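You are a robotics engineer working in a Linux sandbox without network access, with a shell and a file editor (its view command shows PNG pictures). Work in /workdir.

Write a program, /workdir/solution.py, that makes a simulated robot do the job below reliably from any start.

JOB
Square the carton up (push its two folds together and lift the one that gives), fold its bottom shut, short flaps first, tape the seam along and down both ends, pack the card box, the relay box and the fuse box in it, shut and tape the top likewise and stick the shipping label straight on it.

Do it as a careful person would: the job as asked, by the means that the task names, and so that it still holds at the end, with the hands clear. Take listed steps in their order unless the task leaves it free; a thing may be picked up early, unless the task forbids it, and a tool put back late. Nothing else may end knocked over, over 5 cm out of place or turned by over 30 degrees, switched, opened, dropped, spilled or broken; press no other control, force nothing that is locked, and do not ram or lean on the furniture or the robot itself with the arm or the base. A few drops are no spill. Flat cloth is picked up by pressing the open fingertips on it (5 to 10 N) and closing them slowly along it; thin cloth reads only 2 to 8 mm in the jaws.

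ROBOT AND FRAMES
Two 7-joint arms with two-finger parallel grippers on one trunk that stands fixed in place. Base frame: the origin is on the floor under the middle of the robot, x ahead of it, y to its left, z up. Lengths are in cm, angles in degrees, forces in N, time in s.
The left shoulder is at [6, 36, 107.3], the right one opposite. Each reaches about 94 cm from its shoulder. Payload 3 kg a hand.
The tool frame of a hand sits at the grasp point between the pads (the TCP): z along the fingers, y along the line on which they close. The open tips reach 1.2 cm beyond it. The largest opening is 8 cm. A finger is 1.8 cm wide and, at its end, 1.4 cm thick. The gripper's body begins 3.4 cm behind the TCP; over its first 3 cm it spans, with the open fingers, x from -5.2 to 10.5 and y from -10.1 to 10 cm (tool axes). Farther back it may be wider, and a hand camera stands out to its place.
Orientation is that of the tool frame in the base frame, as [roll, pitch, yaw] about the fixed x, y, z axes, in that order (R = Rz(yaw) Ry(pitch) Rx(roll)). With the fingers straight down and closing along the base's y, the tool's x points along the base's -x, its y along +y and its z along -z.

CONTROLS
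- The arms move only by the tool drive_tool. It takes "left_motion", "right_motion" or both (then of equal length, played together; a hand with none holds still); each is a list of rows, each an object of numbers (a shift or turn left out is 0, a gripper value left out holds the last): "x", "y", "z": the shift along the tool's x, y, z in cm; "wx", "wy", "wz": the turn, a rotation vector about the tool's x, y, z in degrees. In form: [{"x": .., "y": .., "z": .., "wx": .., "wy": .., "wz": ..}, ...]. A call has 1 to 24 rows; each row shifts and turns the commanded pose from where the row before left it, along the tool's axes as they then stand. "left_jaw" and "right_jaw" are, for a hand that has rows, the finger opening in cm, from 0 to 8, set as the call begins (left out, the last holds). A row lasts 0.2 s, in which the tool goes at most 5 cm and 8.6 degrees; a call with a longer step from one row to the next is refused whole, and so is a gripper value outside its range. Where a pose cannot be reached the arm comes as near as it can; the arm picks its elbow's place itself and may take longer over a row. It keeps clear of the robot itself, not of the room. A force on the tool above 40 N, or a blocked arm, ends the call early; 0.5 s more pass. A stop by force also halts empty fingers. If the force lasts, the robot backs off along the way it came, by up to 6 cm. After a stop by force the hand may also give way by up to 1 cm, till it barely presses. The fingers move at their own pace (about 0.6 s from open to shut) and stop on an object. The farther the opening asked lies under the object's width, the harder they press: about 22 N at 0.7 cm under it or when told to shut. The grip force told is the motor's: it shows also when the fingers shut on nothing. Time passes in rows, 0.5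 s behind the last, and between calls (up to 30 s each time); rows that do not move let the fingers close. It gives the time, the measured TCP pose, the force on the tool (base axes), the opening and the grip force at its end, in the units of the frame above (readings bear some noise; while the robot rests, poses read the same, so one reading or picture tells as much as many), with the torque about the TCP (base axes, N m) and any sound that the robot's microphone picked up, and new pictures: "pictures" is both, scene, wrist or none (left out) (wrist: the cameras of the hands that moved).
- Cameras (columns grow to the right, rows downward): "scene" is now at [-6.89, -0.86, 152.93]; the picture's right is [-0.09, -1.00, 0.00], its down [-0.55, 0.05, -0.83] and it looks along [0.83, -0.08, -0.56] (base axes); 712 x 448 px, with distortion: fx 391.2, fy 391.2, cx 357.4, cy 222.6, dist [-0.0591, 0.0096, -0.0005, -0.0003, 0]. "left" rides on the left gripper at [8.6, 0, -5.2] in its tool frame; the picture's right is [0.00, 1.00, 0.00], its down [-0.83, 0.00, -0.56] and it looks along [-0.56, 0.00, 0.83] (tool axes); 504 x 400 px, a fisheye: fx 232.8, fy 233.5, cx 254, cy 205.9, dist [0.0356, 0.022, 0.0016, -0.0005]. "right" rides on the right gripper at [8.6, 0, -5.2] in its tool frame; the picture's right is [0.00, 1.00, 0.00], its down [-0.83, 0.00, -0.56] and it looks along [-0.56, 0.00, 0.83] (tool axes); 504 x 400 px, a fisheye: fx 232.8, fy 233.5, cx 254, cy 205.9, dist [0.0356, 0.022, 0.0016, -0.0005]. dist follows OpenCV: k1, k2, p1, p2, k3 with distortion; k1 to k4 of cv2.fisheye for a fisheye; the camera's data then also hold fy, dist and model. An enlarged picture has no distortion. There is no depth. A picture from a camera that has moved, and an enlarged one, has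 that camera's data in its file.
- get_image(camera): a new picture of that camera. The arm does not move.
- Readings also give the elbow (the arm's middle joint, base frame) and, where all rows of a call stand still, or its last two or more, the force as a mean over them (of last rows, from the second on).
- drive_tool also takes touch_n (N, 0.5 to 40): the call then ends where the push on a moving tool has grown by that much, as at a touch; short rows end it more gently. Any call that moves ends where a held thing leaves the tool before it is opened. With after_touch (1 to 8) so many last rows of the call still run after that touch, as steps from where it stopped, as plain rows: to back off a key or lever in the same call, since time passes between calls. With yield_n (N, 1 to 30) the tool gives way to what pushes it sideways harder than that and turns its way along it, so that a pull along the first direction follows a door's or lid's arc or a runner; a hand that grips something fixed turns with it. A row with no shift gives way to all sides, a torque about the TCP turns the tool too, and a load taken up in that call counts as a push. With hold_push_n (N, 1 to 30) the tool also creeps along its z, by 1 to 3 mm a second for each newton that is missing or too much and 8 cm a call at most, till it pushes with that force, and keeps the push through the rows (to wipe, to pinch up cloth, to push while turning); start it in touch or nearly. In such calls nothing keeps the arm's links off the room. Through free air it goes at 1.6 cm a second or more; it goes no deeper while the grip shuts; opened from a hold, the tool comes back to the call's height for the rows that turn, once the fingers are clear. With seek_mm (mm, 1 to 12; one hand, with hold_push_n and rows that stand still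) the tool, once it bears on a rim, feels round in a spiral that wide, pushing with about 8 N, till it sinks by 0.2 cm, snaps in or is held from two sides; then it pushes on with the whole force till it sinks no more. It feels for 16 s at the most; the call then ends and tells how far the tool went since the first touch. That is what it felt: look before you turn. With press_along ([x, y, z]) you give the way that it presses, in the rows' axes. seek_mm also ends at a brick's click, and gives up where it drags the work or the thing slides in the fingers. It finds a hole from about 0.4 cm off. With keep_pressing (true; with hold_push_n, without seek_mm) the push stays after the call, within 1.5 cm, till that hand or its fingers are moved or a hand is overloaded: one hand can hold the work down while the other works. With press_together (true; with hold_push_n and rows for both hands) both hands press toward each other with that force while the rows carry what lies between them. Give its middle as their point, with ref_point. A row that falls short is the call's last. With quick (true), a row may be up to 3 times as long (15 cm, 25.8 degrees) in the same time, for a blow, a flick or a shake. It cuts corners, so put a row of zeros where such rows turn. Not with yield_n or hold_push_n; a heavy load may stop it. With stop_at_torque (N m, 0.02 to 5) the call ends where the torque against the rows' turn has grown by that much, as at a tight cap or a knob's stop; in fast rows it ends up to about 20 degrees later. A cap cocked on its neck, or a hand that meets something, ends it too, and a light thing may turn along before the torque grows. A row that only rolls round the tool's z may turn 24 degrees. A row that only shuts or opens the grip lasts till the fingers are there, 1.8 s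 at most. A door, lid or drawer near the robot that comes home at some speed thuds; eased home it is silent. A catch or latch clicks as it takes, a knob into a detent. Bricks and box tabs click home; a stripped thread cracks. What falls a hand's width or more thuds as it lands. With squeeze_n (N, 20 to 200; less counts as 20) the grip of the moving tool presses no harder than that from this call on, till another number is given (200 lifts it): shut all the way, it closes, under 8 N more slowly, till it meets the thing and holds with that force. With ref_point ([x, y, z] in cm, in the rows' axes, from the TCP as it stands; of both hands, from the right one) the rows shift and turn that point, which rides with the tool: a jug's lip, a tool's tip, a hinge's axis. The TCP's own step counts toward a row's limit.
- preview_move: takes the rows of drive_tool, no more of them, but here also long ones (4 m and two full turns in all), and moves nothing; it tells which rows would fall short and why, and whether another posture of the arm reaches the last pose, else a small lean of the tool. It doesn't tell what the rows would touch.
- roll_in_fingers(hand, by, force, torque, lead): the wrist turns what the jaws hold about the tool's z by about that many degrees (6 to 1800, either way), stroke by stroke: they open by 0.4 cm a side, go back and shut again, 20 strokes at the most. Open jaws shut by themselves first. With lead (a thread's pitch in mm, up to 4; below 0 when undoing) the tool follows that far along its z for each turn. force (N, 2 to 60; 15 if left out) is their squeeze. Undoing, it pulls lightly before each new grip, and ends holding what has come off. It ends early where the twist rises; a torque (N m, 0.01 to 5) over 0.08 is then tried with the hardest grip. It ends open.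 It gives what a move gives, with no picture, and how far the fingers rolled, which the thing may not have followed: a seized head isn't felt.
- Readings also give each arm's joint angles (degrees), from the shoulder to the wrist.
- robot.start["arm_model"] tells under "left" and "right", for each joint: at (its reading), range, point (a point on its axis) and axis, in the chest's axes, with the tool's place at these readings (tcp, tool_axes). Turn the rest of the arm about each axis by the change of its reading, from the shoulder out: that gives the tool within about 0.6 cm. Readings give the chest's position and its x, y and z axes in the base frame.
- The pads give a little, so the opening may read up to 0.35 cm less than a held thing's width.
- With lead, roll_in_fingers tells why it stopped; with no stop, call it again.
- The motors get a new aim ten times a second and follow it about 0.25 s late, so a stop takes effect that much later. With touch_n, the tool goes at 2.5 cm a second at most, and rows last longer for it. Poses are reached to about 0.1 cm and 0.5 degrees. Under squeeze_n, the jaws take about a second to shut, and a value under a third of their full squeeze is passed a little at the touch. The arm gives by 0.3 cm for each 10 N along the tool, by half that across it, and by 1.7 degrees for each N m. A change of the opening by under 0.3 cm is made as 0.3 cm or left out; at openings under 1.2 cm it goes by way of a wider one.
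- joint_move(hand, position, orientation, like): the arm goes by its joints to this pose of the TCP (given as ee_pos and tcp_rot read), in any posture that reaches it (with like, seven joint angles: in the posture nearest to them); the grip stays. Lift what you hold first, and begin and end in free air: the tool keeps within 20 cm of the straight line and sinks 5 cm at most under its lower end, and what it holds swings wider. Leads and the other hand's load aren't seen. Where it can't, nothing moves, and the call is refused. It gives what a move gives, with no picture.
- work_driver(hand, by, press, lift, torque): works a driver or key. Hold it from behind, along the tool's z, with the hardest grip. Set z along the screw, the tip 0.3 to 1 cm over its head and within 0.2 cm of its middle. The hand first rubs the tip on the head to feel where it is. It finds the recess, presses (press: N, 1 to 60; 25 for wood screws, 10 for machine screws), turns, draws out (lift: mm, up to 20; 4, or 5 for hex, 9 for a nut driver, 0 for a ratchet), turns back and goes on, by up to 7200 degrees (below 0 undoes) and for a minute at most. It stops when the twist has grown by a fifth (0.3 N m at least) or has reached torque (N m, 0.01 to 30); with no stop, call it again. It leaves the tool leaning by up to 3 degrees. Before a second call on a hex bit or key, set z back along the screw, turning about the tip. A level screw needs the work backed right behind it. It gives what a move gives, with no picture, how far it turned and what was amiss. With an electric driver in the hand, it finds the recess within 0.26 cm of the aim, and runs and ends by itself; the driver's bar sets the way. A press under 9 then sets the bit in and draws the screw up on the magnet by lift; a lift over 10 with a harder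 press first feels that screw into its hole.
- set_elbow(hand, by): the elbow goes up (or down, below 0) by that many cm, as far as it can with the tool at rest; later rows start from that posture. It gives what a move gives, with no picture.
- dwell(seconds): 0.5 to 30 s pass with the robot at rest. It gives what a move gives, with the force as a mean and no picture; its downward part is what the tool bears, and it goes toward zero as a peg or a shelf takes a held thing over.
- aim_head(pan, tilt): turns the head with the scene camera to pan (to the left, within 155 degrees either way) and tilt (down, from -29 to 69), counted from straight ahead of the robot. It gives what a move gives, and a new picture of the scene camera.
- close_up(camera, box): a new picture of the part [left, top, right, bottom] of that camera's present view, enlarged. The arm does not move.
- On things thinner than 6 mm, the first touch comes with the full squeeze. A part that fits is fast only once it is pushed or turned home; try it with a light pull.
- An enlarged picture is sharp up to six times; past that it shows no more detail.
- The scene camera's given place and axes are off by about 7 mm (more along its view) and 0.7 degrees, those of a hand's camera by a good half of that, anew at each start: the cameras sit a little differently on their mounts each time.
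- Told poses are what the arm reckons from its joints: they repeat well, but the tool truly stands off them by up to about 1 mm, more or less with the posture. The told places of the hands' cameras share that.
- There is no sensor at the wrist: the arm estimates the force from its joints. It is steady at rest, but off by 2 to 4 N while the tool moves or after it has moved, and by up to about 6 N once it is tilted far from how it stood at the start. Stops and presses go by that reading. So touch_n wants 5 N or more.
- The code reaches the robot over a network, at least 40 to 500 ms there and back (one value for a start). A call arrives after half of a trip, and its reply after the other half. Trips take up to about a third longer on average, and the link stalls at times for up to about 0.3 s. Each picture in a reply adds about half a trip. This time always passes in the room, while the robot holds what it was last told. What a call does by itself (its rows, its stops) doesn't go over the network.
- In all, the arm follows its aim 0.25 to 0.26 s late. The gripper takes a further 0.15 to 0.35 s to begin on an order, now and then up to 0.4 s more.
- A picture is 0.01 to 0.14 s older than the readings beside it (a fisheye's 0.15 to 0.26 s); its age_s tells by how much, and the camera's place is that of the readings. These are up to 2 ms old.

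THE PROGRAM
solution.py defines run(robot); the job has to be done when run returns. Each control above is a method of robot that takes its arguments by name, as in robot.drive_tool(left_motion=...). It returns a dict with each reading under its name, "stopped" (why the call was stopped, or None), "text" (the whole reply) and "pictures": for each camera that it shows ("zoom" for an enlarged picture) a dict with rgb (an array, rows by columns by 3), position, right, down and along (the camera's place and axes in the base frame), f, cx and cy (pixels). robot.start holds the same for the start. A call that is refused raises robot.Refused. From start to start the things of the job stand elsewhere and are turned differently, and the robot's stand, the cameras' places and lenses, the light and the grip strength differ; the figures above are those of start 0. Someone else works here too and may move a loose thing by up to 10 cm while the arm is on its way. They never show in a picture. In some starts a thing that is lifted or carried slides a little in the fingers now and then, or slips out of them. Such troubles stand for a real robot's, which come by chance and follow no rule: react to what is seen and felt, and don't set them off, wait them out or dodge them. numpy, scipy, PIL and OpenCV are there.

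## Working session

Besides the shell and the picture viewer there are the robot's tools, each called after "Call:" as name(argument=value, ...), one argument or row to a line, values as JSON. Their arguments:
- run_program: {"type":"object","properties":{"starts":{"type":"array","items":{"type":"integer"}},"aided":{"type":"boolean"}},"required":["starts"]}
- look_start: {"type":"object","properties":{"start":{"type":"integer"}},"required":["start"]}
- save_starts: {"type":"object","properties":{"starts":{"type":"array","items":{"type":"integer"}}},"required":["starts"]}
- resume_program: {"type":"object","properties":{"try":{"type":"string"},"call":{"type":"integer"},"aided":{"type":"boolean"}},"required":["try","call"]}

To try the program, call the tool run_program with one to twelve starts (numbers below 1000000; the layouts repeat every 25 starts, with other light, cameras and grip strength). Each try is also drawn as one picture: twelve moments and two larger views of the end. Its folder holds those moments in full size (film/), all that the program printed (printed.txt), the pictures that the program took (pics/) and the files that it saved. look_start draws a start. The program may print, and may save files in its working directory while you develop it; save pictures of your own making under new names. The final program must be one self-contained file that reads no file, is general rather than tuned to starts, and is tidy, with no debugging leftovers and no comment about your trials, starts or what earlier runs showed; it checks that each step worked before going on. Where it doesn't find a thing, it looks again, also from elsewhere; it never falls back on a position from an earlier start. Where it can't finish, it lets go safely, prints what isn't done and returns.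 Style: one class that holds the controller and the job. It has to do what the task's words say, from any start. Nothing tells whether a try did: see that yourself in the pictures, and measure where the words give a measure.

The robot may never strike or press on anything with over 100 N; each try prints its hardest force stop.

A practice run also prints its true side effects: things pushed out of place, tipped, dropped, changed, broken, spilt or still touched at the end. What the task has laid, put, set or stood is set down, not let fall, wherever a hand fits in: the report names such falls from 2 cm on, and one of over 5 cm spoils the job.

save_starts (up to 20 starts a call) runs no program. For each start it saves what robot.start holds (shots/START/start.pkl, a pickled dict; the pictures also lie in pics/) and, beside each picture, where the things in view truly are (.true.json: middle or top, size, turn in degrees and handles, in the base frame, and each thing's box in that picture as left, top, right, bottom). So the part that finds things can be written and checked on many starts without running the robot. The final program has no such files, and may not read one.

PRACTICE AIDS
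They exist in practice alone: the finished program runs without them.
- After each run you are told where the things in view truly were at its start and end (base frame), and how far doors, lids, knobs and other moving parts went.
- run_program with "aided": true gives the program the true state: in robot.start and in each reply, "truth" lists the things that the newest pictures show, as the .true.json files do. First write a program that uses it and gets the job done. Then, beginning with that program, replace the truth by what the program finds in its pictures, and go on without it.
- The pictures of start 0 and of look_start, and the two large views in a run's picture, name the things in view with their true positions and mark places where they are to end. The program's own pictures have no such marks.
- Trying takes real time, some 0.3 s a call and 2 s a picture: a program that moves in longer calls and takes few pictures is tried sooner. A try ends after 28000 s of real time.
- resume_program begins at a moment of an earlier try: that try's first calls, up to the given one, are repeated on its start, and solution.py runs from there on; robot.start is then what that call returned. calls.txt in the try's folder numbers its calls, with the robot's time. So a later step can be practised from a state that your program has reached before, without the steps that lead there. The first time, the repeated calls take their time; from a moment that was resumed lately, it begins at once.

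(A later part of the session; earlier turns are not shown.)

```bash
cd /workdir && cat src/b_geo.py src/z_run.py
```

```text
# ---------------------------------------------------------------- geometry

def vec(*values):
    return np.array(values, float)


def unit(v):
    return v / np.linalg.norm(v, axis=-1, keepdims=True)


def sin(angle):
    return math.sin(math.radians(angle))


def cos(angle):
    return math.cos(math.radians(angle))


def rx(a):
    return np.array([[1, 0, 0], [0, cos(a), -sin(a)], [0, sin(a), cos(a)]])


def ry(a):
    return np.array([[cos(a), 0, sin(a)], [0, 1, 0], [-sin(a), 0, cos(a)]])


def rz(a):
    return np.array([[cos(a), -sin(a), 0], [sin(a), cos(a), 0], [0, 0, 1]])


def wrap(angle, period=360):
    return (angle + period / 2) % period - period / 2


def turn_between(a, b):
    """Rotation vector, in degrees and in a's axes, that turns axes a into axes b."""
    return Rotation.from_matrix(a.T @ b).as_rotvec(degrees=True)


def turned(axes, turn):
    return axes @ Rotation.from_rotvec(turn, degrees=True).as_matrix()


def cuboid(centre, half, axes=np.eye(3)):
    """A cuboid as the 3 x 4 map of the cube from -1 to 1."""
    return np.column_stack([axes * half, centre])


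def disc(centre, radius, half_height, slabs=8):
    half = (radius * cos(90 / slabs), radius * sin(90 / slabs), half_height)
    return [cuboid(centre, half, rz(180 * i / slabs)) for i in range(slabs)]


def placed(parts, position, axes):
    parts = axes @ np.array(parts)
    parts[:, :, 3] += position
    return parts


def grown(parts, margin):
    return parts * (1 + margin * vec(1, 1, 1, 0) / np.linalg.norm(parts, axis=1, keepdims=True))


def on_table(parts, pose, z=TABLE):
    return placed(parts, vec(pose[0], pose[1], z), rz(pose[2]))


def within(frame, pose):
    """A hand's pose in the base frame, given one in a frame (x, y, yaw) that lies on the floor."""
    return vec(frame[0], frame[1], 0) + rz(frame[2]) @ pose[0], rz(frame[2]) @ pose[1]


def moved(frame, x=0.0, y=0.0, yaw=0.0):
    return vec(*within(frame, (vec(x, y, 0), DOWN))[0][:2], frame[2] + yaw)


def raised(pose, by):
    return pose[0] + by * UP, pose[1]


def backed(pose, by):
    return pose[0] - by * pose[1][:, 2], pose[1]


def between(a, b, share):
    return a[0] + share * (b[0] - a[0]), turned(a[1], share * turn_between(a[1], b[1]))


def gap(parts, others):
    """The least distance between two sets of cuboids, or a little less; below 0 where they overlap."""
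    a, b = (np.swapaxes(p, 2, 3) for p in np.broadcast_arrays(parts[:, None], others[None]))
    edges = np.concatenate([a[:, :, :3], b[:, :, :3]], 2)
    crossed = np.cross(a[:, :, :3, None], b[:, :, None, :3]).reshape(*a.shape[:2], 9, 3)
    ways = np.swapaxes(unit(np.concatenate([edges, crossed], 2) + 1e-9), 2, 3)
    return (abs((a - b)[:, :, 3:] @ ways) - abs(edges @ ways).sum(2, keepdims=True)).max(3).min()


def pierced(parts, eye, points):
    """Whether the line of sight to each point passes through one of the cuboids."""
    hit = np.zeros(len(points), bool)
    for part in parts:
        inverse = np.linalg.inv(part[:, :3])
        start, way = inverse @ (eye - part[:, 3]), (points - eye) @ inverse.T + 1e-12
        a, b = (-1 - start) / way, (1 - start) / way
        hit |= np.maximum(np.minimum(a, b).max(1), 0) < np.maximum(a, b).min(1)
    return hit


def edge_points(parts, spacing):
    """Points along all edges: their cuboid's number, their place on the cube and their edge's axis."""
    number, place, axis = [], [], []
    for i, part in enumerate(parts):
        for k in range(3):
            count = int(2 * np.linalg.norm(part[:, k]) / spacing + 0.5)
            along = (2 * np.arange(count) + 1) / max(count, 1) - 1
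            for a, b in itertools.product((-1, 1), repeat=2):
                place.append(np.roll(np.column_stack([along, along * 0 + a, along * 0 + b]), k, 1))
                number += [i] * count
                axis += [k] * count
    place = np.vstack(place)
    return np.array(number), np.column_stack([place, np.ones(len(place))]), np.array(axis)


def points_of(parts, number, place):
    return np.einsum('nij,nj->ni', parts[number], place)


def skeleton(parts):
    return points_of(parts, *edge_points(parts, 0.7)[:2])


# ---------------------------------------------------------------- models

def carton_parts(corner=90.0, upper=(0, 0, 0, 0), lower=(0, 0, 0, 0)):
    """Walls and flaps round the middle of a carton whose length lies along x.

    corner is the angle between its walls. The flaps are listed right, far, left, near;
    their angles count inward from straight.
    """
    along, across = vec(HALF_L, 0, 0), HALF_W * vec(cos(corner), sin(corner), 0)
    parts = []
    for i, (middle, half) in enumerate(((-across, along), (along, across), (across, -along), (-along, -across))):
        width = np.linalg.norm(half)
        axes = rz(math.degrees(math.atan2(half[1], half[0])))
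        middle = middle - axes[:, 1] * BOARD / 2
        hinge = HALF_H - BOARD * (i % 2)
        parts.append(cuboid(middle, (width, BOARD / 2, hinge), axes))
        for way, angle in ((1, upper[i]), (-1, lower[i])):
            flap = axes @ rx(-way * angle)
            centre = middle + way * (hinge * UP + FLAP / 2 * flap[:, 2])
            parts.append(cuboid(centre, (width - BOARD, BOARD / 2, FLAP / 2), flap))
    return np.array(parts)


def lying_carton(pose, corner):
    """The carton on its side. pose is that of the wall it lies on."""
    middle = vec(0, -HALF_W * cos(corner), BOARD + HALF_W * sin(corner))
    return on_table(placed(carton_parts(corner), middle, rz(-90) @ rx(90)), pose)


def standing_carton(pose, rim, corner, flaps):
    """The carton with its upper hinges at the height rim: on its shut bottom, or on its open top flaps."""
    lower = 90 if rim == TOP_RIM else 0
    return on_table(carton_parts(corner, flaps, [lower] * 4), pose, rim - HALF_H)


def sheet_parts(size, pose, z):
    return on_table([cuboid(0 * UP, (size[0] / 2, size[1] / 2, 0.02))], pose, z)


def feeder_parts(label_pose):
    size = vec(*FEEDER)
    feeder = on_table([cuboid((2.6, 0, size[2] / 2 - 0.1), size / 2)], label_pose)
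    return np.vstack([feeder, sheet_parts(LABEL, label_pose, TABLE + size[2])])


def gun_parts(place, axes):
    """The gun's red handle, its orange roll, the red hub on that, and the head with its side plate."""
    parts = ([cuboid((-8.73, -1.69, -0.11), (6.38, 0.94, 1.52))], disc(ROLL, 5.4, 2.5), disc(ROLL + 2.4 * UP, 3.7, 0.05),
             [cuboid((10.9, -2.9, 0), (5, 1.8, 2.9), rz(-32)), cuboid((2.2, -0.9, -2.8), (6, 3.3, 0.1))])
    return [placed(part, place, axes) for part in parts]


def hand_parts(pose, opening):
    parts = [cuboid((0, 0, -7.55), (2.2, 10.1, 3.95)), cuboid((-4.1, 0, -6.55), (1.1, 1.6, 1.85)),
             cuboid((9.15, 0, -6.8), (1.65, 1.3, 1.7)), cuboid((0, 0, -17), (4.2, 4.2, 5.7)),
             cuboid((0, 6.5, -14.3), (2, 2.3, 2.7))]
    for side in (1, -1):
        parts += [cuboid((0, side * (opening / 2 + 0.7), 0), (0.9, 0.7, TIP)),
                  cuboid((0, side * (opening / 2 + 1.1), -2.6), (1.0, 1.1, 1.0))]
    return placed(parts, *pose)


# ---------------------------------------------------------------- poses of the hands

def leaning(hand, tilt):
    """Tool axes with the jaws along x, the camera outward and the fingertips leading inward by tilt."""
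    return rx(-SIDE[hand] * tilt) @ rz(-SIDE[hand] * 90) @ DOWN


def tip_at(point, axes, edge=0.0):
    """The pose that puts the fingertips at the point; edge is along their width."""
    return point - axes @ vec(edge, 0, TIP), axes


def at_fold(hand, x, inward, z, tilt=8.0, roll=0.0):
    """The fingertips' leading edge at the flat carton's fold, in the carton's frame. roll lifts the hand's far end."""
    fold = HALF_L if hand == LEFT else -HALF_L - 2 * HALF_W
    return tip_at(vec(x, fold - SIDE[hand] * inward, z + 1.4 * sin(roll)), ry(-roll) @ leaning(hand, tilt), -0.9)


def beside(hand, x, y, z, tilt):
    """The fingertips y out from the seam on the hand's own side, in the carton's frame."""
    return tip_at(vec(x, SIDE[hand] * y, z), leaning(hand, tilt))


def on_flap(hand, rim, angle, tilt, x, radius):
    """The fingertips on the outside of a long flap that is folded in by the angle."""
    out = BOARD / 2 + 0.9 * abs(cos(angle + tilt))
    y = HALF_W + BOARD / 2 - radius * sin(angle) + out * cos(angle)
    return beside(hand, x, y, rim + radius * cos(angle) + out * sin(angle), tilt)


def sideways(hand, middle, roll, half, droop=0.0):
    """The fingertips against a wall that is half away from middle. At roll 0 the camera is on top."""
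    side, droop = SIDE[hand], droop * cos(roll)
    axes = ry(roll) @ rx(side * 90) @ rz(side * 90) @ ry(-droop)
    return tip_at(middle + vec(0, side * (half + 0.9 * abs(sin(droop))), 0), axes)


def box_grasps(size, firm):
    """Grasps of a box in its own frame, from the plainest on. Those that aren't firm may be askew or at its very end."""
    length, _, height = size
    options = itertools.product((0, 1, -1, 2, -2, 3, -3), (0, 16, -16, 30, -30, 42), (0, 180), (0, 30, -30))
    for shift, pitch, flip, skew in sorted(options, key=lambda o: abs(o[0]) + abs(o[1]) / 12 + abs(o[3])):
        along = shift * (length / 2 - 1.5) / 3
        if not firm or (abs(along) < 4.5 and not skew):
            yield vec(along, 0, TABLE + height - 0.7), rz(flip + skew) @ DOWN @ ry(pitch)


def on_handle(along=HANDLE[0]):
    """The grasp of the lying gun, in its frame on the floor."""
    return vec(along, HANDLE[1], GUN_Z + HANDLE[2]), ry(-19) @ DOWN


def gun_grasp(place, axes, centre, back, pitch, flip, side, lean=0):
    """A grasp of the gun however it lies, so far back from a centre on it.

    The hand comes from side + lean degrees round the gun's length. flip turns the camera toward the roller.
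    """
    return backed((place + axes @ centre, axes @ rx(side + lean) @ ry(-pitch) @ rz(flip) @ DOWN), back)


def gun_grasp_options(axes, part):
    """The numbers of the grasps of a part of the gun that has these axes, from the handiest on."""
    def cost(option):
        centre, _, _, flip, _, lean = option
        return 100 * gun_grasp(0 * UP, axes, *option)[1][2, 2] + abs(centre[0] + 8) + flip / 20 + abs(lean)

    flat = abs(axes[2, 2]) > 0.4
    holds = {'handle': [(vec(along, HANDLE[1], 0), HANDLE[2]) for along in (-4, -6, -8, -11, -14)],
             'roll': [] if flat else [(ROLL, 3.8)], 'roller': [(ROLLER, 1.8 if flat else 0)]}[part]
    pitches, sides = (range(-40, 41, 10), (0, 180)) if flat else (range(-60, 91, 10), (90, -90))
    options = itertools.product(holds, pitches, (0, 180), sides, (0, 22, -22))
    return sorted(((*hold, *angles) for hold, *angles in options), key=cost)


def taping(x, z, lean, twist=0.0, slid=0.0):
    """The pose that holds the gun's roller on the seam at x and z, with the handle leaning toward the robot.

    twist turns the hand alone, which presses the roller toward the robot; slid is how far the gun hangs low.
    """
    gun = ry(-lean) @ rx(90) @ rz(-90)
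    return vec(x, 0, z) + gun @ (HANDLE - ROLLER - (slid, 0, 0)), ry(twist) @ gun @ HOLD


def pinching(heading, z, pitch, back=0.0):
    """The left hand's pinch of the label's near left corner, in the label's frame on the floor."""
    corner = vec(0.4 - LABEL[0] / 2, LABEL[1] / 2 - 0.5, z)
    return corner - back * rz(heading)[:, 0], rz(heading) @ ry(90 + pitch) @ rz(-90)


def dab(x, y, z, tilt=0):
    """The right hand's fingertips z over the shut top, in a frame on the floor."""
    return tip_at(vec(x, y, TOP_RIM + 0.2 + z), leaning(RIGHT, tilt), 0.9 * (tilt > 0))


def from_shoulder(hand, place):
    return place - vec(6, 36 * SIDE[hand], 107.3)


def bearing(hand, place):
    x, y, _ = from_shoulder(hand, place)
    return math.degrees(math.atan2(y, x))


def wrist_angle(hand, pose):
    """About what the last joint reads when the fingers point down in this pose."""
    yaw = math.degrees(math.atan2(-pose[1][0, 1], pose[1][1, 1]))
    return wrap(SIDE[hand] * (yaw - bearing(hand, pose[0])) + 45) - 45


def usual_posture(hand, pose):
    """Joint angles that leave the joints free to go on from the pose, with the fingers down or for the label."""
    if pose[1][2, 2] > -0.6:
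        return 10, 50, 15, 90, 120, 20, -55
    return -SIDE[hand] * bearing(hand, pose[0]), 0, 0, 115, 0, 60, wrist_angle(hand, pose)


def stretch(hand, pose):
    """How far the arm's wrist is from its shoulder, as a share of what is comfortable."""
    x, y, z = from_shoulder(hand, pose[0]) @ pose[1]
    return math.hypot(math.hypot(x, y) - 8.8, z - 20.7) / 70.3


def forearm_parts(hand, pose):
    """The room that the wrist and the near end of the forearm may take up."""
    wrist = backed(pose, 20.7)[0]
    way = -unit(from_shoulder(hand, wrist))
    across = unit(np.cross(UP, way))
    return np.array([cuboid(wrist + 15 * way, (13, 8, 5), np.column_stack([way, across, np.cross(way, across)]))])


def drawn_in(hand, pose):
    """The pose, moved toward the shoulder as far as the arm's reach needs."""
    while stretch(hand, pose) > 0.98 and from_shoulder(hand, pose[0])[0] > 20:
        pose = pose[0] - unit(from_shoulder(hand, pose[0]) * (1, 1, 0)), pose[1]
    return pose


def reachable(hand, pose, most=1.0):
    return stretch(hand, pose) < most and -204 < wrist_angle(hand, pose) < 100

    # ------------------------------------------------------------ the whole job

    def steps(self):
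        return [('find the things', self.survey), ('square the carton up', self.square_up),
                ('stand it upside down', self.stand_up), ('fold the short bottom flaps', self.fold_short_flaps),
                ('turn the carton lengthwise', self.spin), ('fold the long bottom flaps', self.fold_long_flaps),
                ('tape the bottom', self.tape), ('turn the carton upright', self.turn_over),
                ('open its top', self.spread_flaps), ('pack the boxes', self.pack_boxes),
                ('fold the short top flaps', self.fold_top_short_flaps),
                ('fold the long top flaps', self.fold_top_long_flaps), ('tape the top', self.tape),
                ('lay the label on', self.lay_label), ('press it down', self.press_label),
                ('put the gun in its place', self.slide_gun_home)]

    def retrieve(self, name):
        """Looks for what has left the hands in some unknown way."""
        self.load = name
        if any(map(self.holds, HANDS)):
            self.let_go()
        if name == 'gun':
            self.retrieve_gun()
        elif not self.seek(name):
            if self.rim != TOP_RIM or not self.fell_in(name):
                raise RuntimeError(f'the {name} is lost')
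            del self.things[name]
        self.load = None

    def attempt(self, action, *arguments):
        """Returns whether the action went well. If it did not, the hands are taken clear."""
        try:
            action(*arguments)
            return True
        except Exception as trouble:
            print(f'Trouble: {trouble}')
        try:
            self.let_go()
        except Exception as trouble:
            print(f'The hands are not clear: {trouble}')
        return False

    def perform(self, step):
        """Does a step, and begins it again if it goes wrong. Returns whether it is done."""
        for _ in range(5):
            if self.attempt(step):
                return True
            lost = self.load
            if lost and not any(self.attempt(self.retrieve, lost) for _ in range(4)):
                break
        return False

    def work(self):
        steps = self.steps()
        while steps and self.perform(steps[0][1]):
            del steps[0]
        print('Not done: ' + ', '.join(what for what, _ in steps) if steps else 'The job is done.')


def run(robot):
    Packer(robot).work()
```

```bash
cd /workdir && cat src/c_vis.py && cat dev/x_drops.py dev/drops.py
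```

```text
# ---------------------------------------------------------------- vision

def ramp(x, low, high):
    return np.clip((x - low) / (high - low), 0, 1)


def likeness(rgb, colour):
    """How much each pixel has the named colour, from 0 to 1. The table's grey is (1, 1, 1) in rgb."""
    r, g, b = np.moveaxis(rgb, -1, 0)
    light, warm, red = (r + g + b) / 3, (r - b) / (r + b + 0.15), (r - g) / (r + g + 0.15)
    if colour == 'brown':
        return ramp(warm, 0.02, 0.21)
    if colour == 'black':
        return ramp(np.log(b + 0.01), 0, -1.0) * np.maximum(ramp(red, 0.09, 0.06), ramp(r, 0.5, 0.4))
    if colour == 'white':
        return ramp(light, 1.0, 1.8)
    if colour == 'yellow':
        return ramp(warm - 2.2 * np.maximum(red, 0), 0.02, 0.3)
    if colour == 'orange':
        return ramp(red, 0.02, 0.17)
    if colour == 'deep orange':
        return ramp(red + warm, 0.35, 0.48)
    return ramp(red - 0.4 * np.maximum(warm, 0), 0.02, 0.2)


def eye_of(view, mounts):
    """The camera's place and axes, corrected by what is known of its mounting error."""
    error = mounts[view['camera']]
    return view['position'] + view['axes'] @ error[:3], turned(view['axes'], error[3:])


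def pixels(view, mounts, points):
    eye, axes = eye_of(view, mounts)
    x, y, z = np.moveaxis((points - eye) @ axes, -1, 0)
    k = view.get('dist')
    if view.get('model') == 'fisheye':
        r = np.hypot(x, y) + 1e-9
        t = np.arctan2(r, z)
        gain = t * (1 + k[0] * t ** 2 + k[1] * t ** 4 + k[2] * t ** 6 + k[3] * t ** 8) / r
        a, b = x * gain, y * gain
    else:
        a, b = x / np.maximum(z, 1e-3), y / np.maximum(z, 1e-3)
        if k is not None:
            r2 = np.minimum(a * a + b * b, 3)
            gain = 1 + k[0] * r2 + k[1] * r2 ** 2 + k[4] * r2 ** 3
            a, b = (a * gain + 2 * k[2] * a * b + k[3] * (r2 + 2 * a * a),
                    b * gain + 2 * k[3] * a * b + k[2] * (r2 + 2 * b * b))
    return view['f'] * a + view['cx'], view.get('fy', view['f']) * b + view['cy']


def colours_at(view, mounts, points):
    """The picture's colours at a two-dimensional array of points; NaN where it doesn't show them."""
    u, v = (np.float32(np.clip(c, -9, 9999)) for c in pixels(view, mounts, points))
    return cv2.remap(view['image'], u, v, cv2.INTER_LINEAR, borderValue=(np.nan,) * 3)


def floor_plan(corner, counts, step):
    x, y = np.indices(counts) * step
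    return np.dstack([corner[0] + x, corner[1] + y, x * 0 + TABLE])


def table_grey(view, mounts, cast=None):
    """The table's colour in a picture; cast is that colour in an earlier one of the same camera."""
    rgb = colours_at(view, mounts, floor_plan((57, -80), (57, 154), 0.7)).reshape(-1, 3)
    rgb = rgb[rgb.sum(1) > 120]
    grey, slack = (np.ones(3), 0.16) if cast is None else (cast, 0.07)
    for _ in range(4):
        r, g, b = (rgb / grey).T
        near = abs(r - b) < slack * (r + b)
        if slack < 0.1:
            near &= abs(np.log(g + 1e-3)) < 0.45
        if near.sum() < 30:
            break
        grey, slack = np.median(rgb[near], 0), 0.07
    return grey


def search(view, mounts, shapes, zone, yaws, hidden=()):
    """Roughly, the pose (x, y, yaw) within zone at which the outlines of shapes(pose) best hold their colours."""
    eye, step, rim = eye_of(view, mounts)[0], 0.4, 3
    pose, score = vec(np.mean(zone[0]), np.mean(zone[1]), 0), -1
    cube = np.array([(*corner, 1) for corner in itertools.product((-1, 1), repeat=3)]).T
    for _ in range(3):
        matches = 0
        for i, (_, colour) in enumerate(shapes(pose)):
            rays = np.array([np.moveaxis(shapes(vec(*pose[:2], yaw))[i][0] @ cube, 1, 2) for yaw in yaws]) - eye
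            shadows = (eye + rays * (TABLE - eye[2]) / rays[..., 2:])[..., :2] - pose[:2]
            low = shadows.min((0, 1, 2)) - (rim + 1) * step
            size = np.int32((shadows.max((0, 1, 2)) - low) / step) + rim + 2
            plan = floor_plan(np.array(zone)[:, 0] + low, np.int32(np.ptp(zone, axis=1) / step) + size, step)
            seen = np.float32(np.nan_to_num(likeness(colours_at(view, mounts, plan), colour), nan=0.1))
            seen[pierced(hidden, eye, plan.reshape(-1, 3)).reshape(seen.shape)] = 0.1
            patterns = []
            for shadow in np.int32((shadows - low)[..., ::-1] / step * 16):
                inside = np.zeros(size, np.uint8)
                for corners in shadow:
                    cv2.fillConvexPoly(inside, cv2.convexHull(corners), 1, shift=4)
                ring = cv2.dilate(inside, np.ones((3, 3), np.uint8), iterations=rim) - inside
                patterns.append(np.float32(inside / inside.sum() - ring / ring.sum()))
            matches = matches + np.array([cv2.matchTemplate(seen, p, cv2.TM_CCORR) for p in patterns])
        turn, row, column = np.unravel_index(matches.argmax(), matches.shape)
        pose, score = vec(zone[0][0] + row * step, zone[1][0] + column * step, yaws[turn]), matches.max() / (i + 1)
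    return pose, score


def outline(view, mounts, parts, colour, reach, hidden=()):
    """Looks for the colour's edge within reach of the parts' outline.

    Returns the outline's points where it is found (as cuboid number and place), the normals
    of the planes of sight through the edge in the camera's axes, and how many points were tried.
    """
    eye, axes = eye_of(view, mounts)
    number, place, axis = edge_points(parts, 0.5)
    points, tangent = points_of(parts, number, place), parts[number, :, axis]
    normal = unit(np.cross(tangent, points - eye))
    ahead, behind = (pierced(parts, eye, points + side * 0.01 * normal) for side in (1, -1))
    normal[ahead] *= -1
    keep = (ahead != behind) & ~pierced(parts, eye, points + 0.8 * normal) & ~pierced(hidden, eye, points)
    number, place, points, tangent, normal = (a[keep] for a in (number, place, points, tangent, normal))
    if not keep.any():
        return number, place, normal, 0
    pixel = np.linalg.norm(points - eye, axis=1).mean() / view['f']
    step, flank = max(pixel / 2, reach / 16), 6
    count = int(reach / step) + 2
    offsets = step * (np.arange(2 * (count + flank)) - count - flank + 0.5)
    profile = likeness(colours_at(view, mounts, points[:, None] + normal[:, None] * offsets[:, None]), colour)
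    shown = np.isfinite(profile).all(1)
    total = np.pad(np.cumsum(np.nan_to_num(profile), 1), ((0, 0), (1, 0)))
    drop = (2 * total[:, flank:-flank] - total[:, :-2 * flank] - total[:, 2 * flank:]) / flank
    best = drop.argmax(1)
    a, b, c = (drop[np.arange(len(best)), np.clip(best + i, 0, 2 * count)] for i in (-1, 0, 1))
    found = shown & (b > 0.2) & (best > 0) & (best < 2 * count)
    offset = step * (best - count + 0.5 * (a - c) / np.minimum(a - 2 * b + c, -1e-6))
    planes = unit(np.cross(tangent, points + normal * offset[:, None] - eye)) @ axes
    return number[found], place[found], planes[found], shown.sum()


def refine(views, mounts, shapes, start, slack, reaches, hidden=()):
    """Fits numbers to the outlines in the views.

    shapes(numbers) gives a list of (parts, colour); mounts may be a function of the numbers too.
    slack is how far each number may be from its start. Returns the numbers and the share of the
    outline that agrees with the pictures.
    """
    mounts_of = mounts if callable(mounts) else lambda _: mounts
    start, slack = np.array(start, float), np.array(slack, float)
    numbers, share = start, 0.0
    for reach in reaches:
        edges = [(view, i, outline(view, mounts_of(numbers), parts, colour, reach, hidden))
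                 for view in views for i, (parts, colour) in enumerate(shapes(numbers))]

        def misses(trial):
            models, rows = shapes(trial), []
            for view, i, (number, place, planes, _) in edges:
                eye, axes = eye_of(view, mounts_of(trial))
                rows.append(((points_of(models[i][0], number, place) - eye) @ axes * planes).sum(1))
            return np.concatenate(rows)

        def costs(trial):
            miss = misses(trial) / (0.25 * reach)
            return np.concatenate([0.5 * np.sign(miss) * np.sqrt(np.log1p(miss ** 2)), (trial - start) / slack])

        numbers = least_squares(costs, numbers, x_scale=slack, max_nfev=12, ftol=1e-3).x
        share = (abs(misses(numbers)) < 0.25).sum() / max(sum(edge[2][3] for edge in edges), 30)
    return numbers, share


def guess_gun(views, mounts, low, high):
    """Roughly, the place and axes of the gun between the corners low and high, however it lies.

    Random poses are rated by the colours that the views show at the handle, the hub and the roll.
    Brown counts little against a pose, since the carton may hide a part.
    """
    def colours(view, points, red):
        rgb = colours_at(view, mounts, points)
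        right = np.where(red, likeness(rgb, 'red'), likeness(rgb, 'deep orange') - likeness(rgb, 'red'))
        return np.nan_to_num(np.maximum(right, 0.4 * likeness(rgb, 'brown')) - 0.5)

    ring, middle = np.array([rz(a)[:, 0] for a in range(0, 360, 40)]), vec(-8.7, -1.7, 0)
    marks = np.vstack([middle + np.outer(range(-6, 7), (1, 0, 0)), ROLL + 2.5 * (ring + UP),
                       ROLL + 4.5 * ring + 2.5 * UP, ROLL + 5.2 * ring + UP, ROLL + 5.2 * ring - UP]) - middle
    normals = np.vstack([np.zeros((13, 3)), np.tile(UP, (18, 1)), ring, ring])
    random, count = np.random.default_rng(), 20000
    cloud = random.uniform(low, high, (500, 500, 3))
    reds = cloud.reshape(-1, 3)[np.argsort(-sum(colours(view, cloud, True) for view in views), None)[:400]]
    angles = random.uniform((-180, -60, -180), (180, 60, 180), (count, 3))
    angles[::2, 0] = random.choice((0, 180, 90, -90), count // 2)      # half of the poses are on a side or an edge
    angles[angles[:, 0] % 180 == 0, 1] = 0
    turns = Rotation.from_euler('xyz', angles, degrees=True)
    places = random.choice(reds, count) - turns.apply(random.choice(marks[:22], count))
    for spread in (2, 1.2, 0.7, 0.4, 0):
        axes = turns.as_matrix()
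        points = places[:, None] + marks @ np.swapaxes(axes, 1, 2)
        score = sum((colours(view, points, np.arange(len(marks)) < 22)
                     * (((view['position'] - places)[:, None] @ axes)[:, 0] @ normals.T >= 0)).sum(1) for view in views)
        height = points[..., 2].min(1) - TABLE
        score -= 100 * (height < -0.5 - spread) + 6 * (height > 1.5 + spread)
        best = random.choice(np.argsort(-score)[:1 + int(30 * spread)], count)
        places = places[best] + random.normal(0, spread / 2, (count, 3))
        turns = turns[best] * Rotation.from_rotvec(random.normal(0, spread, (count, 3)) * (25, 5, 5), degrees=True)
    return places[0] - turns[0].apply(middle), turns[0].as_matrix()

# ---- drop tests: lets the gun fall at random moments of its carrying moves
import random as _random
_call = Dev.call; BUDGET = {}; RES = []; RNG = None
def _drop_call(self, control, **a):
    global RNG
    RNG = RNG or _random.Random(int(abs(self.robot.start['left_ee_pos'][0] * 1000 + self.robot.start['right_ee_pos'][1] * 7777)) + SEED)
    if control == 'drive_tool' and 'right_motion' in a and self.load == 'gun' and self.holds(RIGHT):
        f = sys._getframe(2); rows = a['right_motion']; kind = None; name = f.f_code.co_name
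        if name == 'lay_tape' and len(rows) > 12: kind = 'out'
        elif name == 'roll' and f.f_locals['step'] == 3: kind = 'over'
        elif name == 'lay_gun_back' and len(rows) > 12 and 'touch_n' not in a and sys._getframe(1).f_locals['turn'] == 6: kind = 'back'
        key = (kind, self.rim)
        if kind and BUDGET.setdefault(key, PLAN[kind]()) > 0:
            BUDGET[key] -= 1
            k = RNG.randint(*{'out': (9, len(rows) - 1), 'over': (1, 6), 'back': (len(rows) * 2 // 3, len(rows) - 1)}[kind])
            _call(self, control, **dict(a, right_motion=rows[:k]))
            _call(self, control, right_motion=rows[k:k + 4] + [{}] * 3, right_jaw=RNG.choice((2.8, 3.4, 4.5)))
            _call(self, control, right_motion=[{}] * 6, right_jaw=8.0)
            self.aim[RIGHT] = self.pose(RIGHT); print('DROP', kind, 'row', k, 'of', len(rows), 'call', self.calls); RES.append([kind, None])
            raise RuntimeError('test drop')
    return _call(self, control, **a)
Dev.call = _drop_call
_spot, _plan, _retrieve = Packer.spot_gun, Packer.plan_gun_grasp, Packer.retrieve
def spot(self):
    p, A = _spot(self); t = self.T.get('red tape gun', {})
    print('  spot #%d' % self.calls, p.round(1), Rotation.from_matrix(A).as_euler('xyz', degrees=True).round(0), 'true', t.get('centre'), 'carton', self.things['carton'].round(0)); return p, A
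def plan(self, p, A, part):
    o = _plan(self, p, A, part); print('  option', part, o and (float(o[0][0]), *o[2:])); return o
def retrieve(self, name):
    t0 = self.reading['clock']; _retrieve(self, name); print('RETRIEVED', name, '%.0f s' % (self.reading['clock'] - t0))
    if RES and name == 'gun': RES[-1][1] = True
def perform(self, step):
    for _ in range(14):
        if self.attempt(step): return True
        lost = self.load
        if lost and not any(self.attempt(self.retrieve, lost) for _ in range(4)): break
    return False
Packer.spot_gun, Packer.plan_gun_grasp, Packer.retrieve, Packer.perform = spot, plan, retrieve, perform
_print = print
def print(*a, **k):
    global OUT
    if str(a[0]).startswith('Trouble'): OUT = OUT or open('dev.txt', 'w'); say(*a, file=OUT, flush=True)
    else: _print(*a)
_run = run
def run(robot):
    try: _run(robot)
    finally: say('drops', len(RES), 'recovered', sum(bool(r[1]) for r in RES))
PLAN = {'out': lambda: 3, 'over': lambda: int(RNG.random() < 0.5), 'back': lambda: 1}
# drops.py RUN [all]: one line for each drop of the gun
import sys,glob,re
for d in sorted(glob.glob(f'/workdir/runs/{sys.argv[1]}_*')):
    out=[]; cur=None
    for l in open(d+'/dev.txt'):
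        if l.startswith('DROP'): cur=[d.split('start')[1],l.split()[1]+l.split()[3]]; out.append(cur)
        elif cur is None: continue
        elif m:=re.match(r'  spot #(\d+) \[(.*?)\] \[(.*?)\]',l): cur.append('('+','.join('%.0f'%float(x) for x in m[2].split()[:2]+m[3].split())+')'+('#'+m[1] if len(cur)==2 else ''))
        elif l.startswith('  option') and 'None' not in l: cur.append(l.split()[1][:5].strip('(np.')+'/'.join(x.strip(' )\n') for x in l.split(',')[1:][::3]))
        elif l.startswith('Trouble') and 'test drop' not in l: cur.append('!'+l[9:60].strip())
        elif l.startswith('RETRIEVED'): cur.append('OK')
    for c in out:
        t=' '.join(c)
        if len(sys.argv)>2 or '!' in t or t.count('(')>4: print(t[:420])
    print(d.split('_')[-1],len(out),sum('OK' in c for c in out),end='; \n' if len(sys.argv)>2 else '; ')
```

```bash
cd /workdir && cat src/d_ctl.py src/e_box.py
```

```text
# ---------------------------------------------------------------- the robot at work

class Packer:
    """Drives the two arms through the job. A step that goes wrong raises RuntimeError."""

    def __init__(self, robot):
        self.robot, self.reading, self.heard = robot, robot.start, ''
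        self.aim = {hand: self.pose(hand) for hand in HANDS}
        self.mounts = {camera: np.zeros(6) for camera in (LEFT, RIGHT, 'scene')}
        self.grey, self.head = {}, None
        self.things = {}                # x, y and yaw of what stands on the table
        self.rolled = dict.fromkeys(ZONES, 0)   # how far each thing has rolled about its length
        self.load = self.source = None  # what has been taken up and not yet put down, and the pose it was taken in
        self.missed = set()             # the parts of the fallen gun that the hand has failed to take
        self.rim = None                 # the height of the carton's upper hinges, once it stands
        self.angles = vec(2, 0, 0, 0, 0)    # the angle between its walls, and those of its upper flaps
        self.rest = {}                  # each hand's force reading before it began to press
        self.bench = self.rack = None   # where the carton is worked on, and where a fallen gun is laid out
        self.front = self.left_edge = self.gun_home = None

    # ------------------------------------------------------------ moving

    def pose(self, hand):
        turn = Rotation.from_euler('xyz', self.reading[hand + '_tcp_rot'], degrees=True)
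        return vec(*self.reading[hand + '_ee_pos']), turn.as_matrix()

    def force(self, hand):
        return vec(*self.reading[hand + '_ft_force'])

    def opening(self, hand):
        return self.reading[hand + '_grip_width']

    def holds(self, hand):
        return self.reading[hand + '_finger_force'] > 5 and self.opening(hand) > 1

    def call(self, control, **arguments):
        reply = getattr(self.robot, control)(**arguments)
        if 'left_ee_pos' in reply:
            self.reading = reply
        self.heard += ' '.join(line for line in reply['text'].split('\n') if 'heard:' in line)
        return reply

    def move(self, ways, frame=(0, 0, 0), step=4.0, turn=8.0, jaws=None, touch=None, loose=False, **extras):
        """Takes the hands together through their lists of poses, which are given in frame.

        With touch, a push of that size ends the move. A loose move may fall short. Returns whether it came to its end.
        """
        tracks = {hand: [self.aim[hand]] for hand in ways}
        for goals in zip(*ways.values()):
            legs = {hand: (tracks[hand][-1], within(frame, goal)) for hand, goal in zip(ways, goals)}
            count = int(max(max(np.linalg.norm(a[0] - b[0]) / step, np.linalg.norm(turn_between(a[1], b[1])) / turn)
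                            for a, b in legs.values())) + 1
            for hand, (a, b) in legs.items():
                tracks[hand] += [between(a, b, (i + 1) / count) for i in range(count)]
        for first in range(0, len(tracks[hand]) - 1, 24):
            arguments = dict(extras, touch_n=touch) if touch else dict(extras)
            for hand, track in tracks.items():
                part = track[first:first + 25]
                rows = [map(float, (*(b[0] - a[0]) @ a[1], *turn_between(a[1], b[1]))) for a, b in zip(part, part[1:])]
                arguments[hand + '_motion'] = [dict(zip(('x', 'y', 'z', 'wx', 'wy', 'wz'), row)) for row in rows]
                if jaws is not None:
                    arguments[hand + '_jaw'] = float(jaws)
                self.aim[hand] = part[-1]
            stopped = self.call('drive_tool', **arguments)['stopped']
            short = any(np.linalg.norm(self.aim[hand][0] - self.pose(hand)[0]) > 3 + 0.06 * np.linalg.norm(self.force(hand))
                        for hand in tracks)
            for hand in tracks:
                if stopped or short or f'{hand} hand out of reach' in self.reading['text']:
                    self.aim[hand] = self.pose(hand)
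            if stopped or short:
                if (touch and 'force' in stopped) if stopped else loose:
                    return False
                raise RuntimeError(stopped or 'a hand fell short')
        return True

    def together(self, way, **options):
        return self.move({hand: way(hand) for hand in HANDS}, **options)

    def lift(self, hand, by, **options):
        return self.move({hand: [raised(self.aim[hand], by)]}, **options)

    def grip(self, hand, opening, force=200):
        self.move({hand: [self.aim[hand]] * 5}, jaws=opening, squeeze_n=force)

    def clasp(self, hand, name, width, force=200, slack=0.5):
        """Closes the hand. Returns whether it holds a thing of that width."""
        self.grip(hand, width - 1 if force < 200 else 0, force)
        self.load, self.source = name, self.aim[hand]
        return -0.5 < self.opening(hand) - width < slack

    def release(self, hand, wider):
        if not self.holds(hand):
            raise RuntimeError(f'the {self.load} is no longer in the hand')
        self.grip(hand, min(self.opening(hand) + wider, 8))
        self.load = None

    def aloft(self, hand, pose):
        """The pose, lifted clear of all that is on the table."""
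        ceiling = max(100, skeleton(self.carton(vec(0, 0, 0)))[:, 2].max() + 9)
        return drawn_in(hand, raised(pose, max(ceiling - pose[0][2], 0)))

    def swing(self, hand, pose):
        """Goes to the pose by the joints, into the arm's usual posture. Returns False if the arm finds no way."""
        try:
            self.call('joint_move', hand=hand, position=pose[0].tolist(), like=vec(*usual_posture(hand, pose)).tolist(),
                      orientation=Rotation.from_matrix(pose[1]).as_euler('xyz', degrees=True).tolist())
        except self.robot.Refused:
            return False
        if self.reading['stopped']:
            self.aim[hand] = self.pose(hand)
            raise RuntimeError(self.reading['stopped'])
        self.aim[hand] = pose
        return True

    def reach(self, hand, pose, jaws=None):
        """Goes up, over and down to the pose."""
        for _ in range(3):
            up = self.aloft(hand, self.aim[hand])
            if up[0][2] > self.aim[hand][0][2] + 0.5:
                self.move({hand: [up]}, loose=True)
        over = self.aloft(hand, pose)
        if not self.swing(hand, over):
            self.swing(hand, ((self.aim[hand][0] + over[0]) / 2, over[1]))
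            if not self.swing(hand, over):
                self.move({hand: [over]})
        if jaws is not None or np.linalg.norm(over[0] - pose[0]) > 0.1:
            self.move({hand: [pose]}, jaws=jaws)

    def visit(self, hand, spot):
        pose = self.aloft(hand, (vec(*spot[:3]), rz(spot[3]) @ DOWN))
        if np.linalg.norm(pose[0] - self.aim[hand][0]) > 1:
            self.reach(hand, pose)

    def park(self, *hands):
        for hand in itertools.filterfalse(self.holds, hands or HANDS):
            self.visit(hand, PARK[hand])

    def pressing(self, ways, frame):
        """The mean force with which the hands press along their ways, which are given in frame."""
        return np.mean([(self.rest[hand] - self.force(hand)) @ rz(frame[2]) @ way for hand, way in ways.items()])

    def press(self, ways, pose, frame, force, most, depth=0.0, slack=1.0):
        """Moves the hands on by pose(hand, depth) till they press along their ways with the force. Returns that depth.

        Past half of the most depth, a force that is short by slack will do.
        """
        if not depth:
            self.rest = {hand: self.force(hand) for hand in ways}
        while depth < most:
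            self.move({hand: [pose(hand, depth)] for hand in ways}, frame, step=0.6)
            missing = force - self.pressing(ways, frame)
            if missing < (slack if depth > most / 2 else 1):
                return depth
            depth += np.clip(missing / 25, 0.1, 0.6)
        raise RuntimeError('the carton is not where it was seen')

    def let_go(self):
        """Puts back what the hands still hold and takes them clear."""
        self.aim = {hand: self.pose(hand) for hand in HANDS}
        if (self.force(LEFT) - self.force(RIGHT))[1] > 14:
            self.together(lambda hand: [raised(self.aim[hand], -12)], step=1, touch=8)
        for hand in filter(self.holds, HANDS if self.load else ()):
            self.reach(hand, raised(self.source, 5))
            self.move({hand: [self.source]}, step=1, touch=8)
            self.grip(hand, min(self.opening(hand) + 1.5, 8))
        self.together(lambda hand: [backed(self.aim[hand], 5)], step=1, touch=15, loose=True)
        self.park()

    # ------------------------------------------------------------ looking

    def view(self, picture, camera):
        axes = np.column_stack([picture['right'], picture['down'], picture['along']])
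        image = cv2.GaussianBlur(np.float32(picture['rgb']), (0, 0), 0.7)
        if camera in HANDS:     # leave out the lens's dark rim and the fingers
            row, column = np.indices(image.shape[:2])
            image[(np.hypot(column - picture['cx'], row - picture['cy']) > 255) | (row > 262)] = np.nan
        view = dict(picture, camera=camera, axes=Rotation.from_matrix(axes).as_matrix(), image=image)
        if camera not in self.grey:
            self.grey[camera] = np.float32(table_grey(view, self.mounts))
        image /= self.grey[camera]
        return view

    def look(self, hand):
        self.call('dwell', seconds=0.5)
        return self.view(self.call('get_image', camera=hand)['pictures'][hand], hand)

    def zoom(self, points):
        """An enlarged picture from the head that shows the points."""
        spots = np.column_stack(pixels(self.head, self.mounts, np.array(points, float)))
        box = np.clip([spots.min(0) - 12, spots.max(0) + 12], 0, self.head['rgb'].shape[1::-1])
        return self.view(self.call('close_up', camera='scene', box=[int(b) for b in box.flat])['pictures']['zoom'], 'scene')

    def carton(self, pose):
        """The carton's parts in its present shape. Five angles after x, y and yaw stand for another shape."""
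        corner, *flaps = pose[3:] if len(pose) > 3 else self.angles
        return standing_carton(pose, self.rim, corner, flaps) if self.rim else lying_carton(pose, corner)

    def size(self, name):
        return abs(rx(self.rolled[name])) @ BOXES[name]

    def solid(self, name, pose):
        """All parts of a thing that lies at the pose."""
        if name in BOXES:
            return on_table([cuboid(self.size(name)[2] / 2 * UP, self.size(name) / 2)], pose)
        if name == 'gun':
            return np.vstack(gun_parts(vec(*pose[:2], GUN_Z), rz(pose[2])))
        return self.carton(pose) if name == 'carton' else feeder_parts(pose)

    def shapes(self, name, pose):
        """The parts by which a thing is recognised, each with its colour."""
        if name == 'gun':
            return [(np.vstack(gun_parts(vec(*pose[:2], GUN_Z), rz(pose[2]))[:3:2]), 'red')]
        if name == 'label':
            return [(sheet_parts(LABEL, pose, TABLE + FEEDER[2]), 'white')]
        if name == 'relay box':
            return [(sheet_parts(self.size(name), pose, TABLE + self.size(name)[2]), 'white')]
        shapes = [(self.solid(name, pose), COLOURS[name])]
        if name == 'card box' and not self.rolled[name]:
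            shapes.append((sheet_parts((3.7, 3.2), moved(pose, 5), TABLE + BOXES[name][2]), 'white'))
        return shapes

    def bulk(self, *but):
        """The parts of everything on the table but the named things."""
        return np.vstack([np.zeros((0, 3, 4)), *(self.solid(*thing) for thing in self.things.items() if thing[0] not in but)])

    def settle(self, name, views, guess):
        """Fits a thing's pose to the views, starting from a guess. Returns how well it fits, or 0 if it isn't there."""
        if name == 'carton' and self.rim:
            guess = (*guess, *self.angles)
        pose, share = refine(views, self.mounts, lambda trial: self.shapes(name, trial), guess,
                             (3, 3, 15, 2, 4, 4, 4, 4)[:len(guess)], (1.5, 0.6, 0.3), self.bulk(name))
        if share < 0.55:
            return 0
        self.things[name] = pose[:3]
        return share

    def locate(self, name, view):
        """Searches a view for a thing. A box that has slipped may lie on any side."""
        def match(roll):
            self.rolled[name] = roll
            pose, score = search(view, self.mounts, lambda trial: self.shapes(name, trial), zone, yaws, self.bulk(name))
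            return score > 0.3 and self.settle(name, [view], pose)

        *zone, yaws = ZONES[name]
        if name == 'carton' and name in self.things:
            yaws = np.add(yaws, self.things[name][2])
        return match(max((0, 90, 180), key=match) if name == self.load else self.rolled[name])

    def glance(self, name):
        """Looks for a thing with the head: where it was, then all round."""
        if name in self.things and name != self.load:
            view = self.zoom(np.vstack([skeleton(parts) for parts, _ in self.shapes(name, self.things[name])]))
            if self.settle(name, [view], self.things[name]):
                return True
        reach = skeleton(self.shapes(name, vec(0, 0, 0))[0][0])
        corners = [reach + (x, y, 0) for x, y in itertools.product(*ZONES[name][:2])]
        return self.locate(name, self.zoom(np.vstack(corners)))

    def seek(self, name):
        """Takes the free hands out of the way and looks for a thing. If the head doesn't see it, they look."""
        self.park()
        found = self.glance(name)
        for hand in itertools.filterfalse(self.holds, LOOKOUTS):
            found = found or any(self.visit(hand, spot) or self.locate(name, self.look(hand)) for spot in LOOKOUTS[hand])
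            self.park(hand)
        return found

    def find(self, name):
        if not self.seek(name):
            raise RuntimeError(f'the {name} is not to be seen')

    def stayed(self, name, *hands):
        """A last look from the hands before they close in. Returns False if the thing is elsewhere by now."""
        before, aims = self.things[name], dict(self.aim)
        seen = self.settle(name, [self.look(hand) for hand in hands], before)
        if not seen:
            self.find(name)
        shift = self.things[name] - before
        same = np.hypot(*shift[:2]) < 1.2 and abs(wrap(shift[2])) < 6
        if same and not seen:
            for hand in hands:
                self.reach(hand, aims[hand])
        return same

    def approach(self, name, poses, jaws):
        """Brings the hands to their poses in a thing's frame, anew if it has been moved. Returns that frame."""
        for _ in range(4):
            for hand, pose in poses.items():
                self.reach(hand, within(self.things[name], pose), jaws)
            if self.stayed(name, *poses):
                return self.things[name]
        raise RuntimeError(f'the {name} does not stay in its place')

    def expect(self, *flaps):
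        """Checks that each flap has left its old place and shows at its new angle."""
        old, self.angles = self.angles, vec(90, *flaps)
        self.find('carton')
        before, after = self.carton((*self.things['carton'], *old)), self.carton(self.things['carton'])
        view = self.zoom(skeleton(np.vstack([before, after])))
        for parts, others, there in ((before, after, False), (after, before, True)):
            for part in parts:
                points = np.vstack([skeleton(part[None] * (size, size, size, 1)) for size in (0.3, 0.55, 0.8)])
                points = points[~pierced(grown(others, 0.5), eye_of(view, self.mounts)[0], points)]
                if len(points) > 12:
                    brown = np.nanmean(likeness(colours_at(view, self.mounts, points[None]), 'brown'))
                    if brown < 0.6 if there else brown > 0.9:
                        raise RuntimeError('a flap is not as it should be')

    def calibrate(self):
        """Learns how the cameras sit on their mounts from seven views of the flat carton."""
        def mounts(numbers):
            return dict(self.mounts, left=numbers[:6], right=numbers[6:12])

        self.park()
        self.head = self.view(self.call('aim_head', pan=-14, tilt=42)['pictures']['scene'], 'scene')
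        views = []
        for hand, spots in LOOKOUTS.items():
            for spot in spots:
                self.visit(hand, spot)
                views.append(self.look(hand))
            self.park(hand)
        *zone, yaws = ZONES['carton']
        pose, _ = max((search(view, self.mounts, lambda trial: self.shapes('carton', trial), zone, yaws)
                       for view in views[::3]), key=lambda result: result[1])
        numbers, share = refine(views, mounts, lambda trial: self.shapes('carton', trial[12:]),
                                (*np.zeros(12), *pose), (*[0.25] * 12, 5, 5, 10), (2, 0.8, 0.4))
        flat = self.shapes('carton', numbers[12:])
        head, head_share = refine([self.zoom(skeleton(flat[0][0]))], lambda trial: {'scene': trial}, lambda _: flat,
                                  np.zeros(6), (0.4, 0.4, 0.7, 0.6, 0.6, 0.6), (6, 3, 1, 0.4))
        if min(share, head_share) < 0.85:
            raise RuntimeError('the pictures of the flat carton do not agree')
        self.mounts, self.things['carton'] = dict(mounts(numbers), scene=head), numbers[12:]

    def survey(self):
        """Finds the table's front and left edges and all things, and chooses the place of work."""
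        self.calibrate()
        profile = np.nanmedian(colours_at(self.head, self.mounts, floor_plan((49, -12), (140, 350), 0.1))[..., 1], 1)
        self.front = 49 + 0.1 * np.argmax(profile[:-6] - profile[6:])
        profile = np.nanmedian(colours_at(self.head, self.mounts, floor_plan((60, 24), (300, 280), 0.1))[..., 1], 0)
        self.left_edge = 23.3 + 0.1 * np.argmin(profile)
        farther = np.clip(self.front - 54.7, 0, 1.5)
        self.bench, self.rack = vec(67.5 + farther, -20, -6 - 2.7 * farther), vec(self.front + 14, -60, -15)
        for name in list(ZONES)[1:]:
            self.find(name)
        self.gun_home = self.things['gun']

    # ------------------------------------------------------------ handling the boxes

    def room(self, poses, opening, *but):
        """The least gap between a hand in these poses and the things."""
        others = self.bulk(*but)
        return min(gap(hand_parts(pose, opening), others) for pose in poses)

    def free_opening(self, hand, name, pose, grasp, room):
        """The widest opening with which the hand has room for this grasp of the box at pose, or None."""
        target, width = within(pose, grasp), self.size(name)[1]
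        if reachable(hand, target) and reachable(hand, raised(target, 11)):
            for opening in (8, width + 2, width + 0.9):
                if (self.room([raised(target, z) for z in (0, 3, 6)], opening, name) >= room
                        and gap(hand_parts(target, opening), self.solid(name, pose)) > 0.3):
                    return opening
        return None

    def free_spots(self, name, wanted):
        """Wanted places for a box that leave room for the fingers, from the handiest on."""
        now, others, size = self.things[name], self.bulk(name), self.size(name)
        spots = [vec(x, y, now[2] + wrap(yaw - now[2], 180)) for x in np.arange(self.front + 3, 90, 1.5)
                 for y in np.arange(self.left_edge - 3, -12, -1.5) for yaw in (0, 45, 90, 135)]
        spots = [spot for spot in spots if (abs(spot - now) > (1, 1, 10)).any()]
        for spot in sorted(spots, key=lambda s: np.hypot(*(s - now)[:2]) + abs(s[2] - now[2]) / 30 + max(s[0] - 70, 0)):
            x, y, _ = abs(rz(spot[2])) @ size / 2
            if spot[0] - x > self.front - 1 and spot[1] + y < self.left_edge:
                free = gap(on_table([cuboid(UP, size / 2 + (0, 1.5, 0))], spot), others) > 1.2
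                if free and all(wanted(name, spot + (error, error, 0)) for error in (-0.5, 0.5)):
                    yield spot

    def route(self, name, grasp, spot, heights):
        """The poses that take a box to the spot at the lowest of the heights at which it gets by, or None."""
        now, others = self.things[name], self.bulk(name)
        stations = np.linspace(now, spot, int(np.hypot(*(spot - now)[:2]) / 2 + abs(spot[2] - now[2]) / 15) + 2)
        for height in heights:
            way = [raised(within(station, grasp), height) for station in stations]
            boxes = [placed(self.solid(name, station), height * UP, np.eye(3)) for station in stations[1:]]
            if min(gap(box, others) for box in boxes) > 0.7 and self.room(way[1:], self.size(name)[1], name) > 0.4:
                return way
        return None

    def plan_shift(self, names, wanted, lifted=True):
        """The easiest way to carry, or else drag, one of the boxes to a spot where it is wanted, or None."""
        spots = {name: list(itertools.islice(self.free_spots(name, wanted), 150 if lifted else 25)) for name in names}
        for room, hand, name in itertools.product((0.8, 0.2), HANDS, names):
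            now = self.things[name]
            for grasp in box_grasps(self.size(name), lifted):
                opening = self.free_opening(hand, name, now, grasp, room)
                for spot in spots[name] if opening else ():
                    twist = wrist_angle(hand, within(spot, grasp)) - wrist_angle(hand, within(now, grasp))
                    if abs(twist) < 150 and self.free_opening(hand, name, spot, grasp, 0.6):
                        heights = (1.5, 4.6, 9, 20) if lifted else (0.3,)
                        if self.route(name, grasp, spot, heights):
                            return hand, name, grasp, opening, spot, heights
        return None

    def plan_unblocking(self, name):
        """A move that frees a box which can't be lifted where it lies: of a neighbour, or a drag of the box itself."""
        def apart(other, pose):
            return gap(self.solid(other, pose), self.solid(name, self.things[name])) > 5

        def handy(_, pose):
            plain = itertools.islice(box_grasps(self.size(name), True), 2)
            return any(self.free_opening(LEFT, name, pose, grasp, 1) for grasp in plain)

        near = [other for other in BOXES if other != name and other in self.things and not apart(other, self.things[other])]
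        return (self.plan_shift(near, lambda other, pose: apart(other, pose) and self.out_of_the_way(other, pose))
                or self.plan_shift([name], handy, lifted=False))

    def take(self, hand, name, grasp, opening):
        """Closes the hand on a box. Returns False, with the hand clear, if the box has been moved."""
        self.reach(hand, raised(within(self.things[name], grasp), 6.5), opening)
        if not self.stayed(name, hand):
            return False
        target, width = within(self.things[name], grasp), self.size(name)[1]
        if self.move({hand: [raised(target, 4), target]}, step=1, touch=8):
            if self.clasp(hand, name, width, 20, 0.5 + 6 * abs(grasp[1][0, 1])):
                return True
            self.grip(hand, opening)
        self.lift(hand, 11)
        self.find(name)
        self.load = None
        return False

    def carry(self, hand, name, grasp, spot, heights):
        """Takes the held box to the spot and sets it down."""
        way = self.route(name, grasp, spot, heights) or [self.aim[hand]]
        self.move({hand: way + [raised(within(spot, grasp), heights[0])]}, step=2.5)
        self.move({hand: [raised(within(spot, grasp), -0.1)]}, step=0.8, touch=8)
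        self.things[name] = spot
        self.release(hand, 1.1)
        self.lift(hand, 11, step=2.5)

    def shift(self, names, wanted):
        """Moves those of the boxes that aren't where they are wanted(name, pose)."""
        for _ in range(3 * len(names) + 3):
            astray = [name for name in names if not wanted(name, self.things[name])]
            if not astray:
                return
            plan = self.plan_shift(astray, wanted) or next(filter(None, map(self.plan_unblocking, astray)), None)
            if not plan:
                raise RuntimeError(f'there is no way to move the {astray[0]}')
            hand, name, grasp, opening, spot, heights = plan
            self.park(RIGHT if hand == LEFT else LEFT)
            if self.take(hand, name, grasp, opening):
                self.carry(hand, name, grasp, spot, heights)
                self.stayed(name, hand)
        raise RuntimeError('a box does not stay where it is needed')
```

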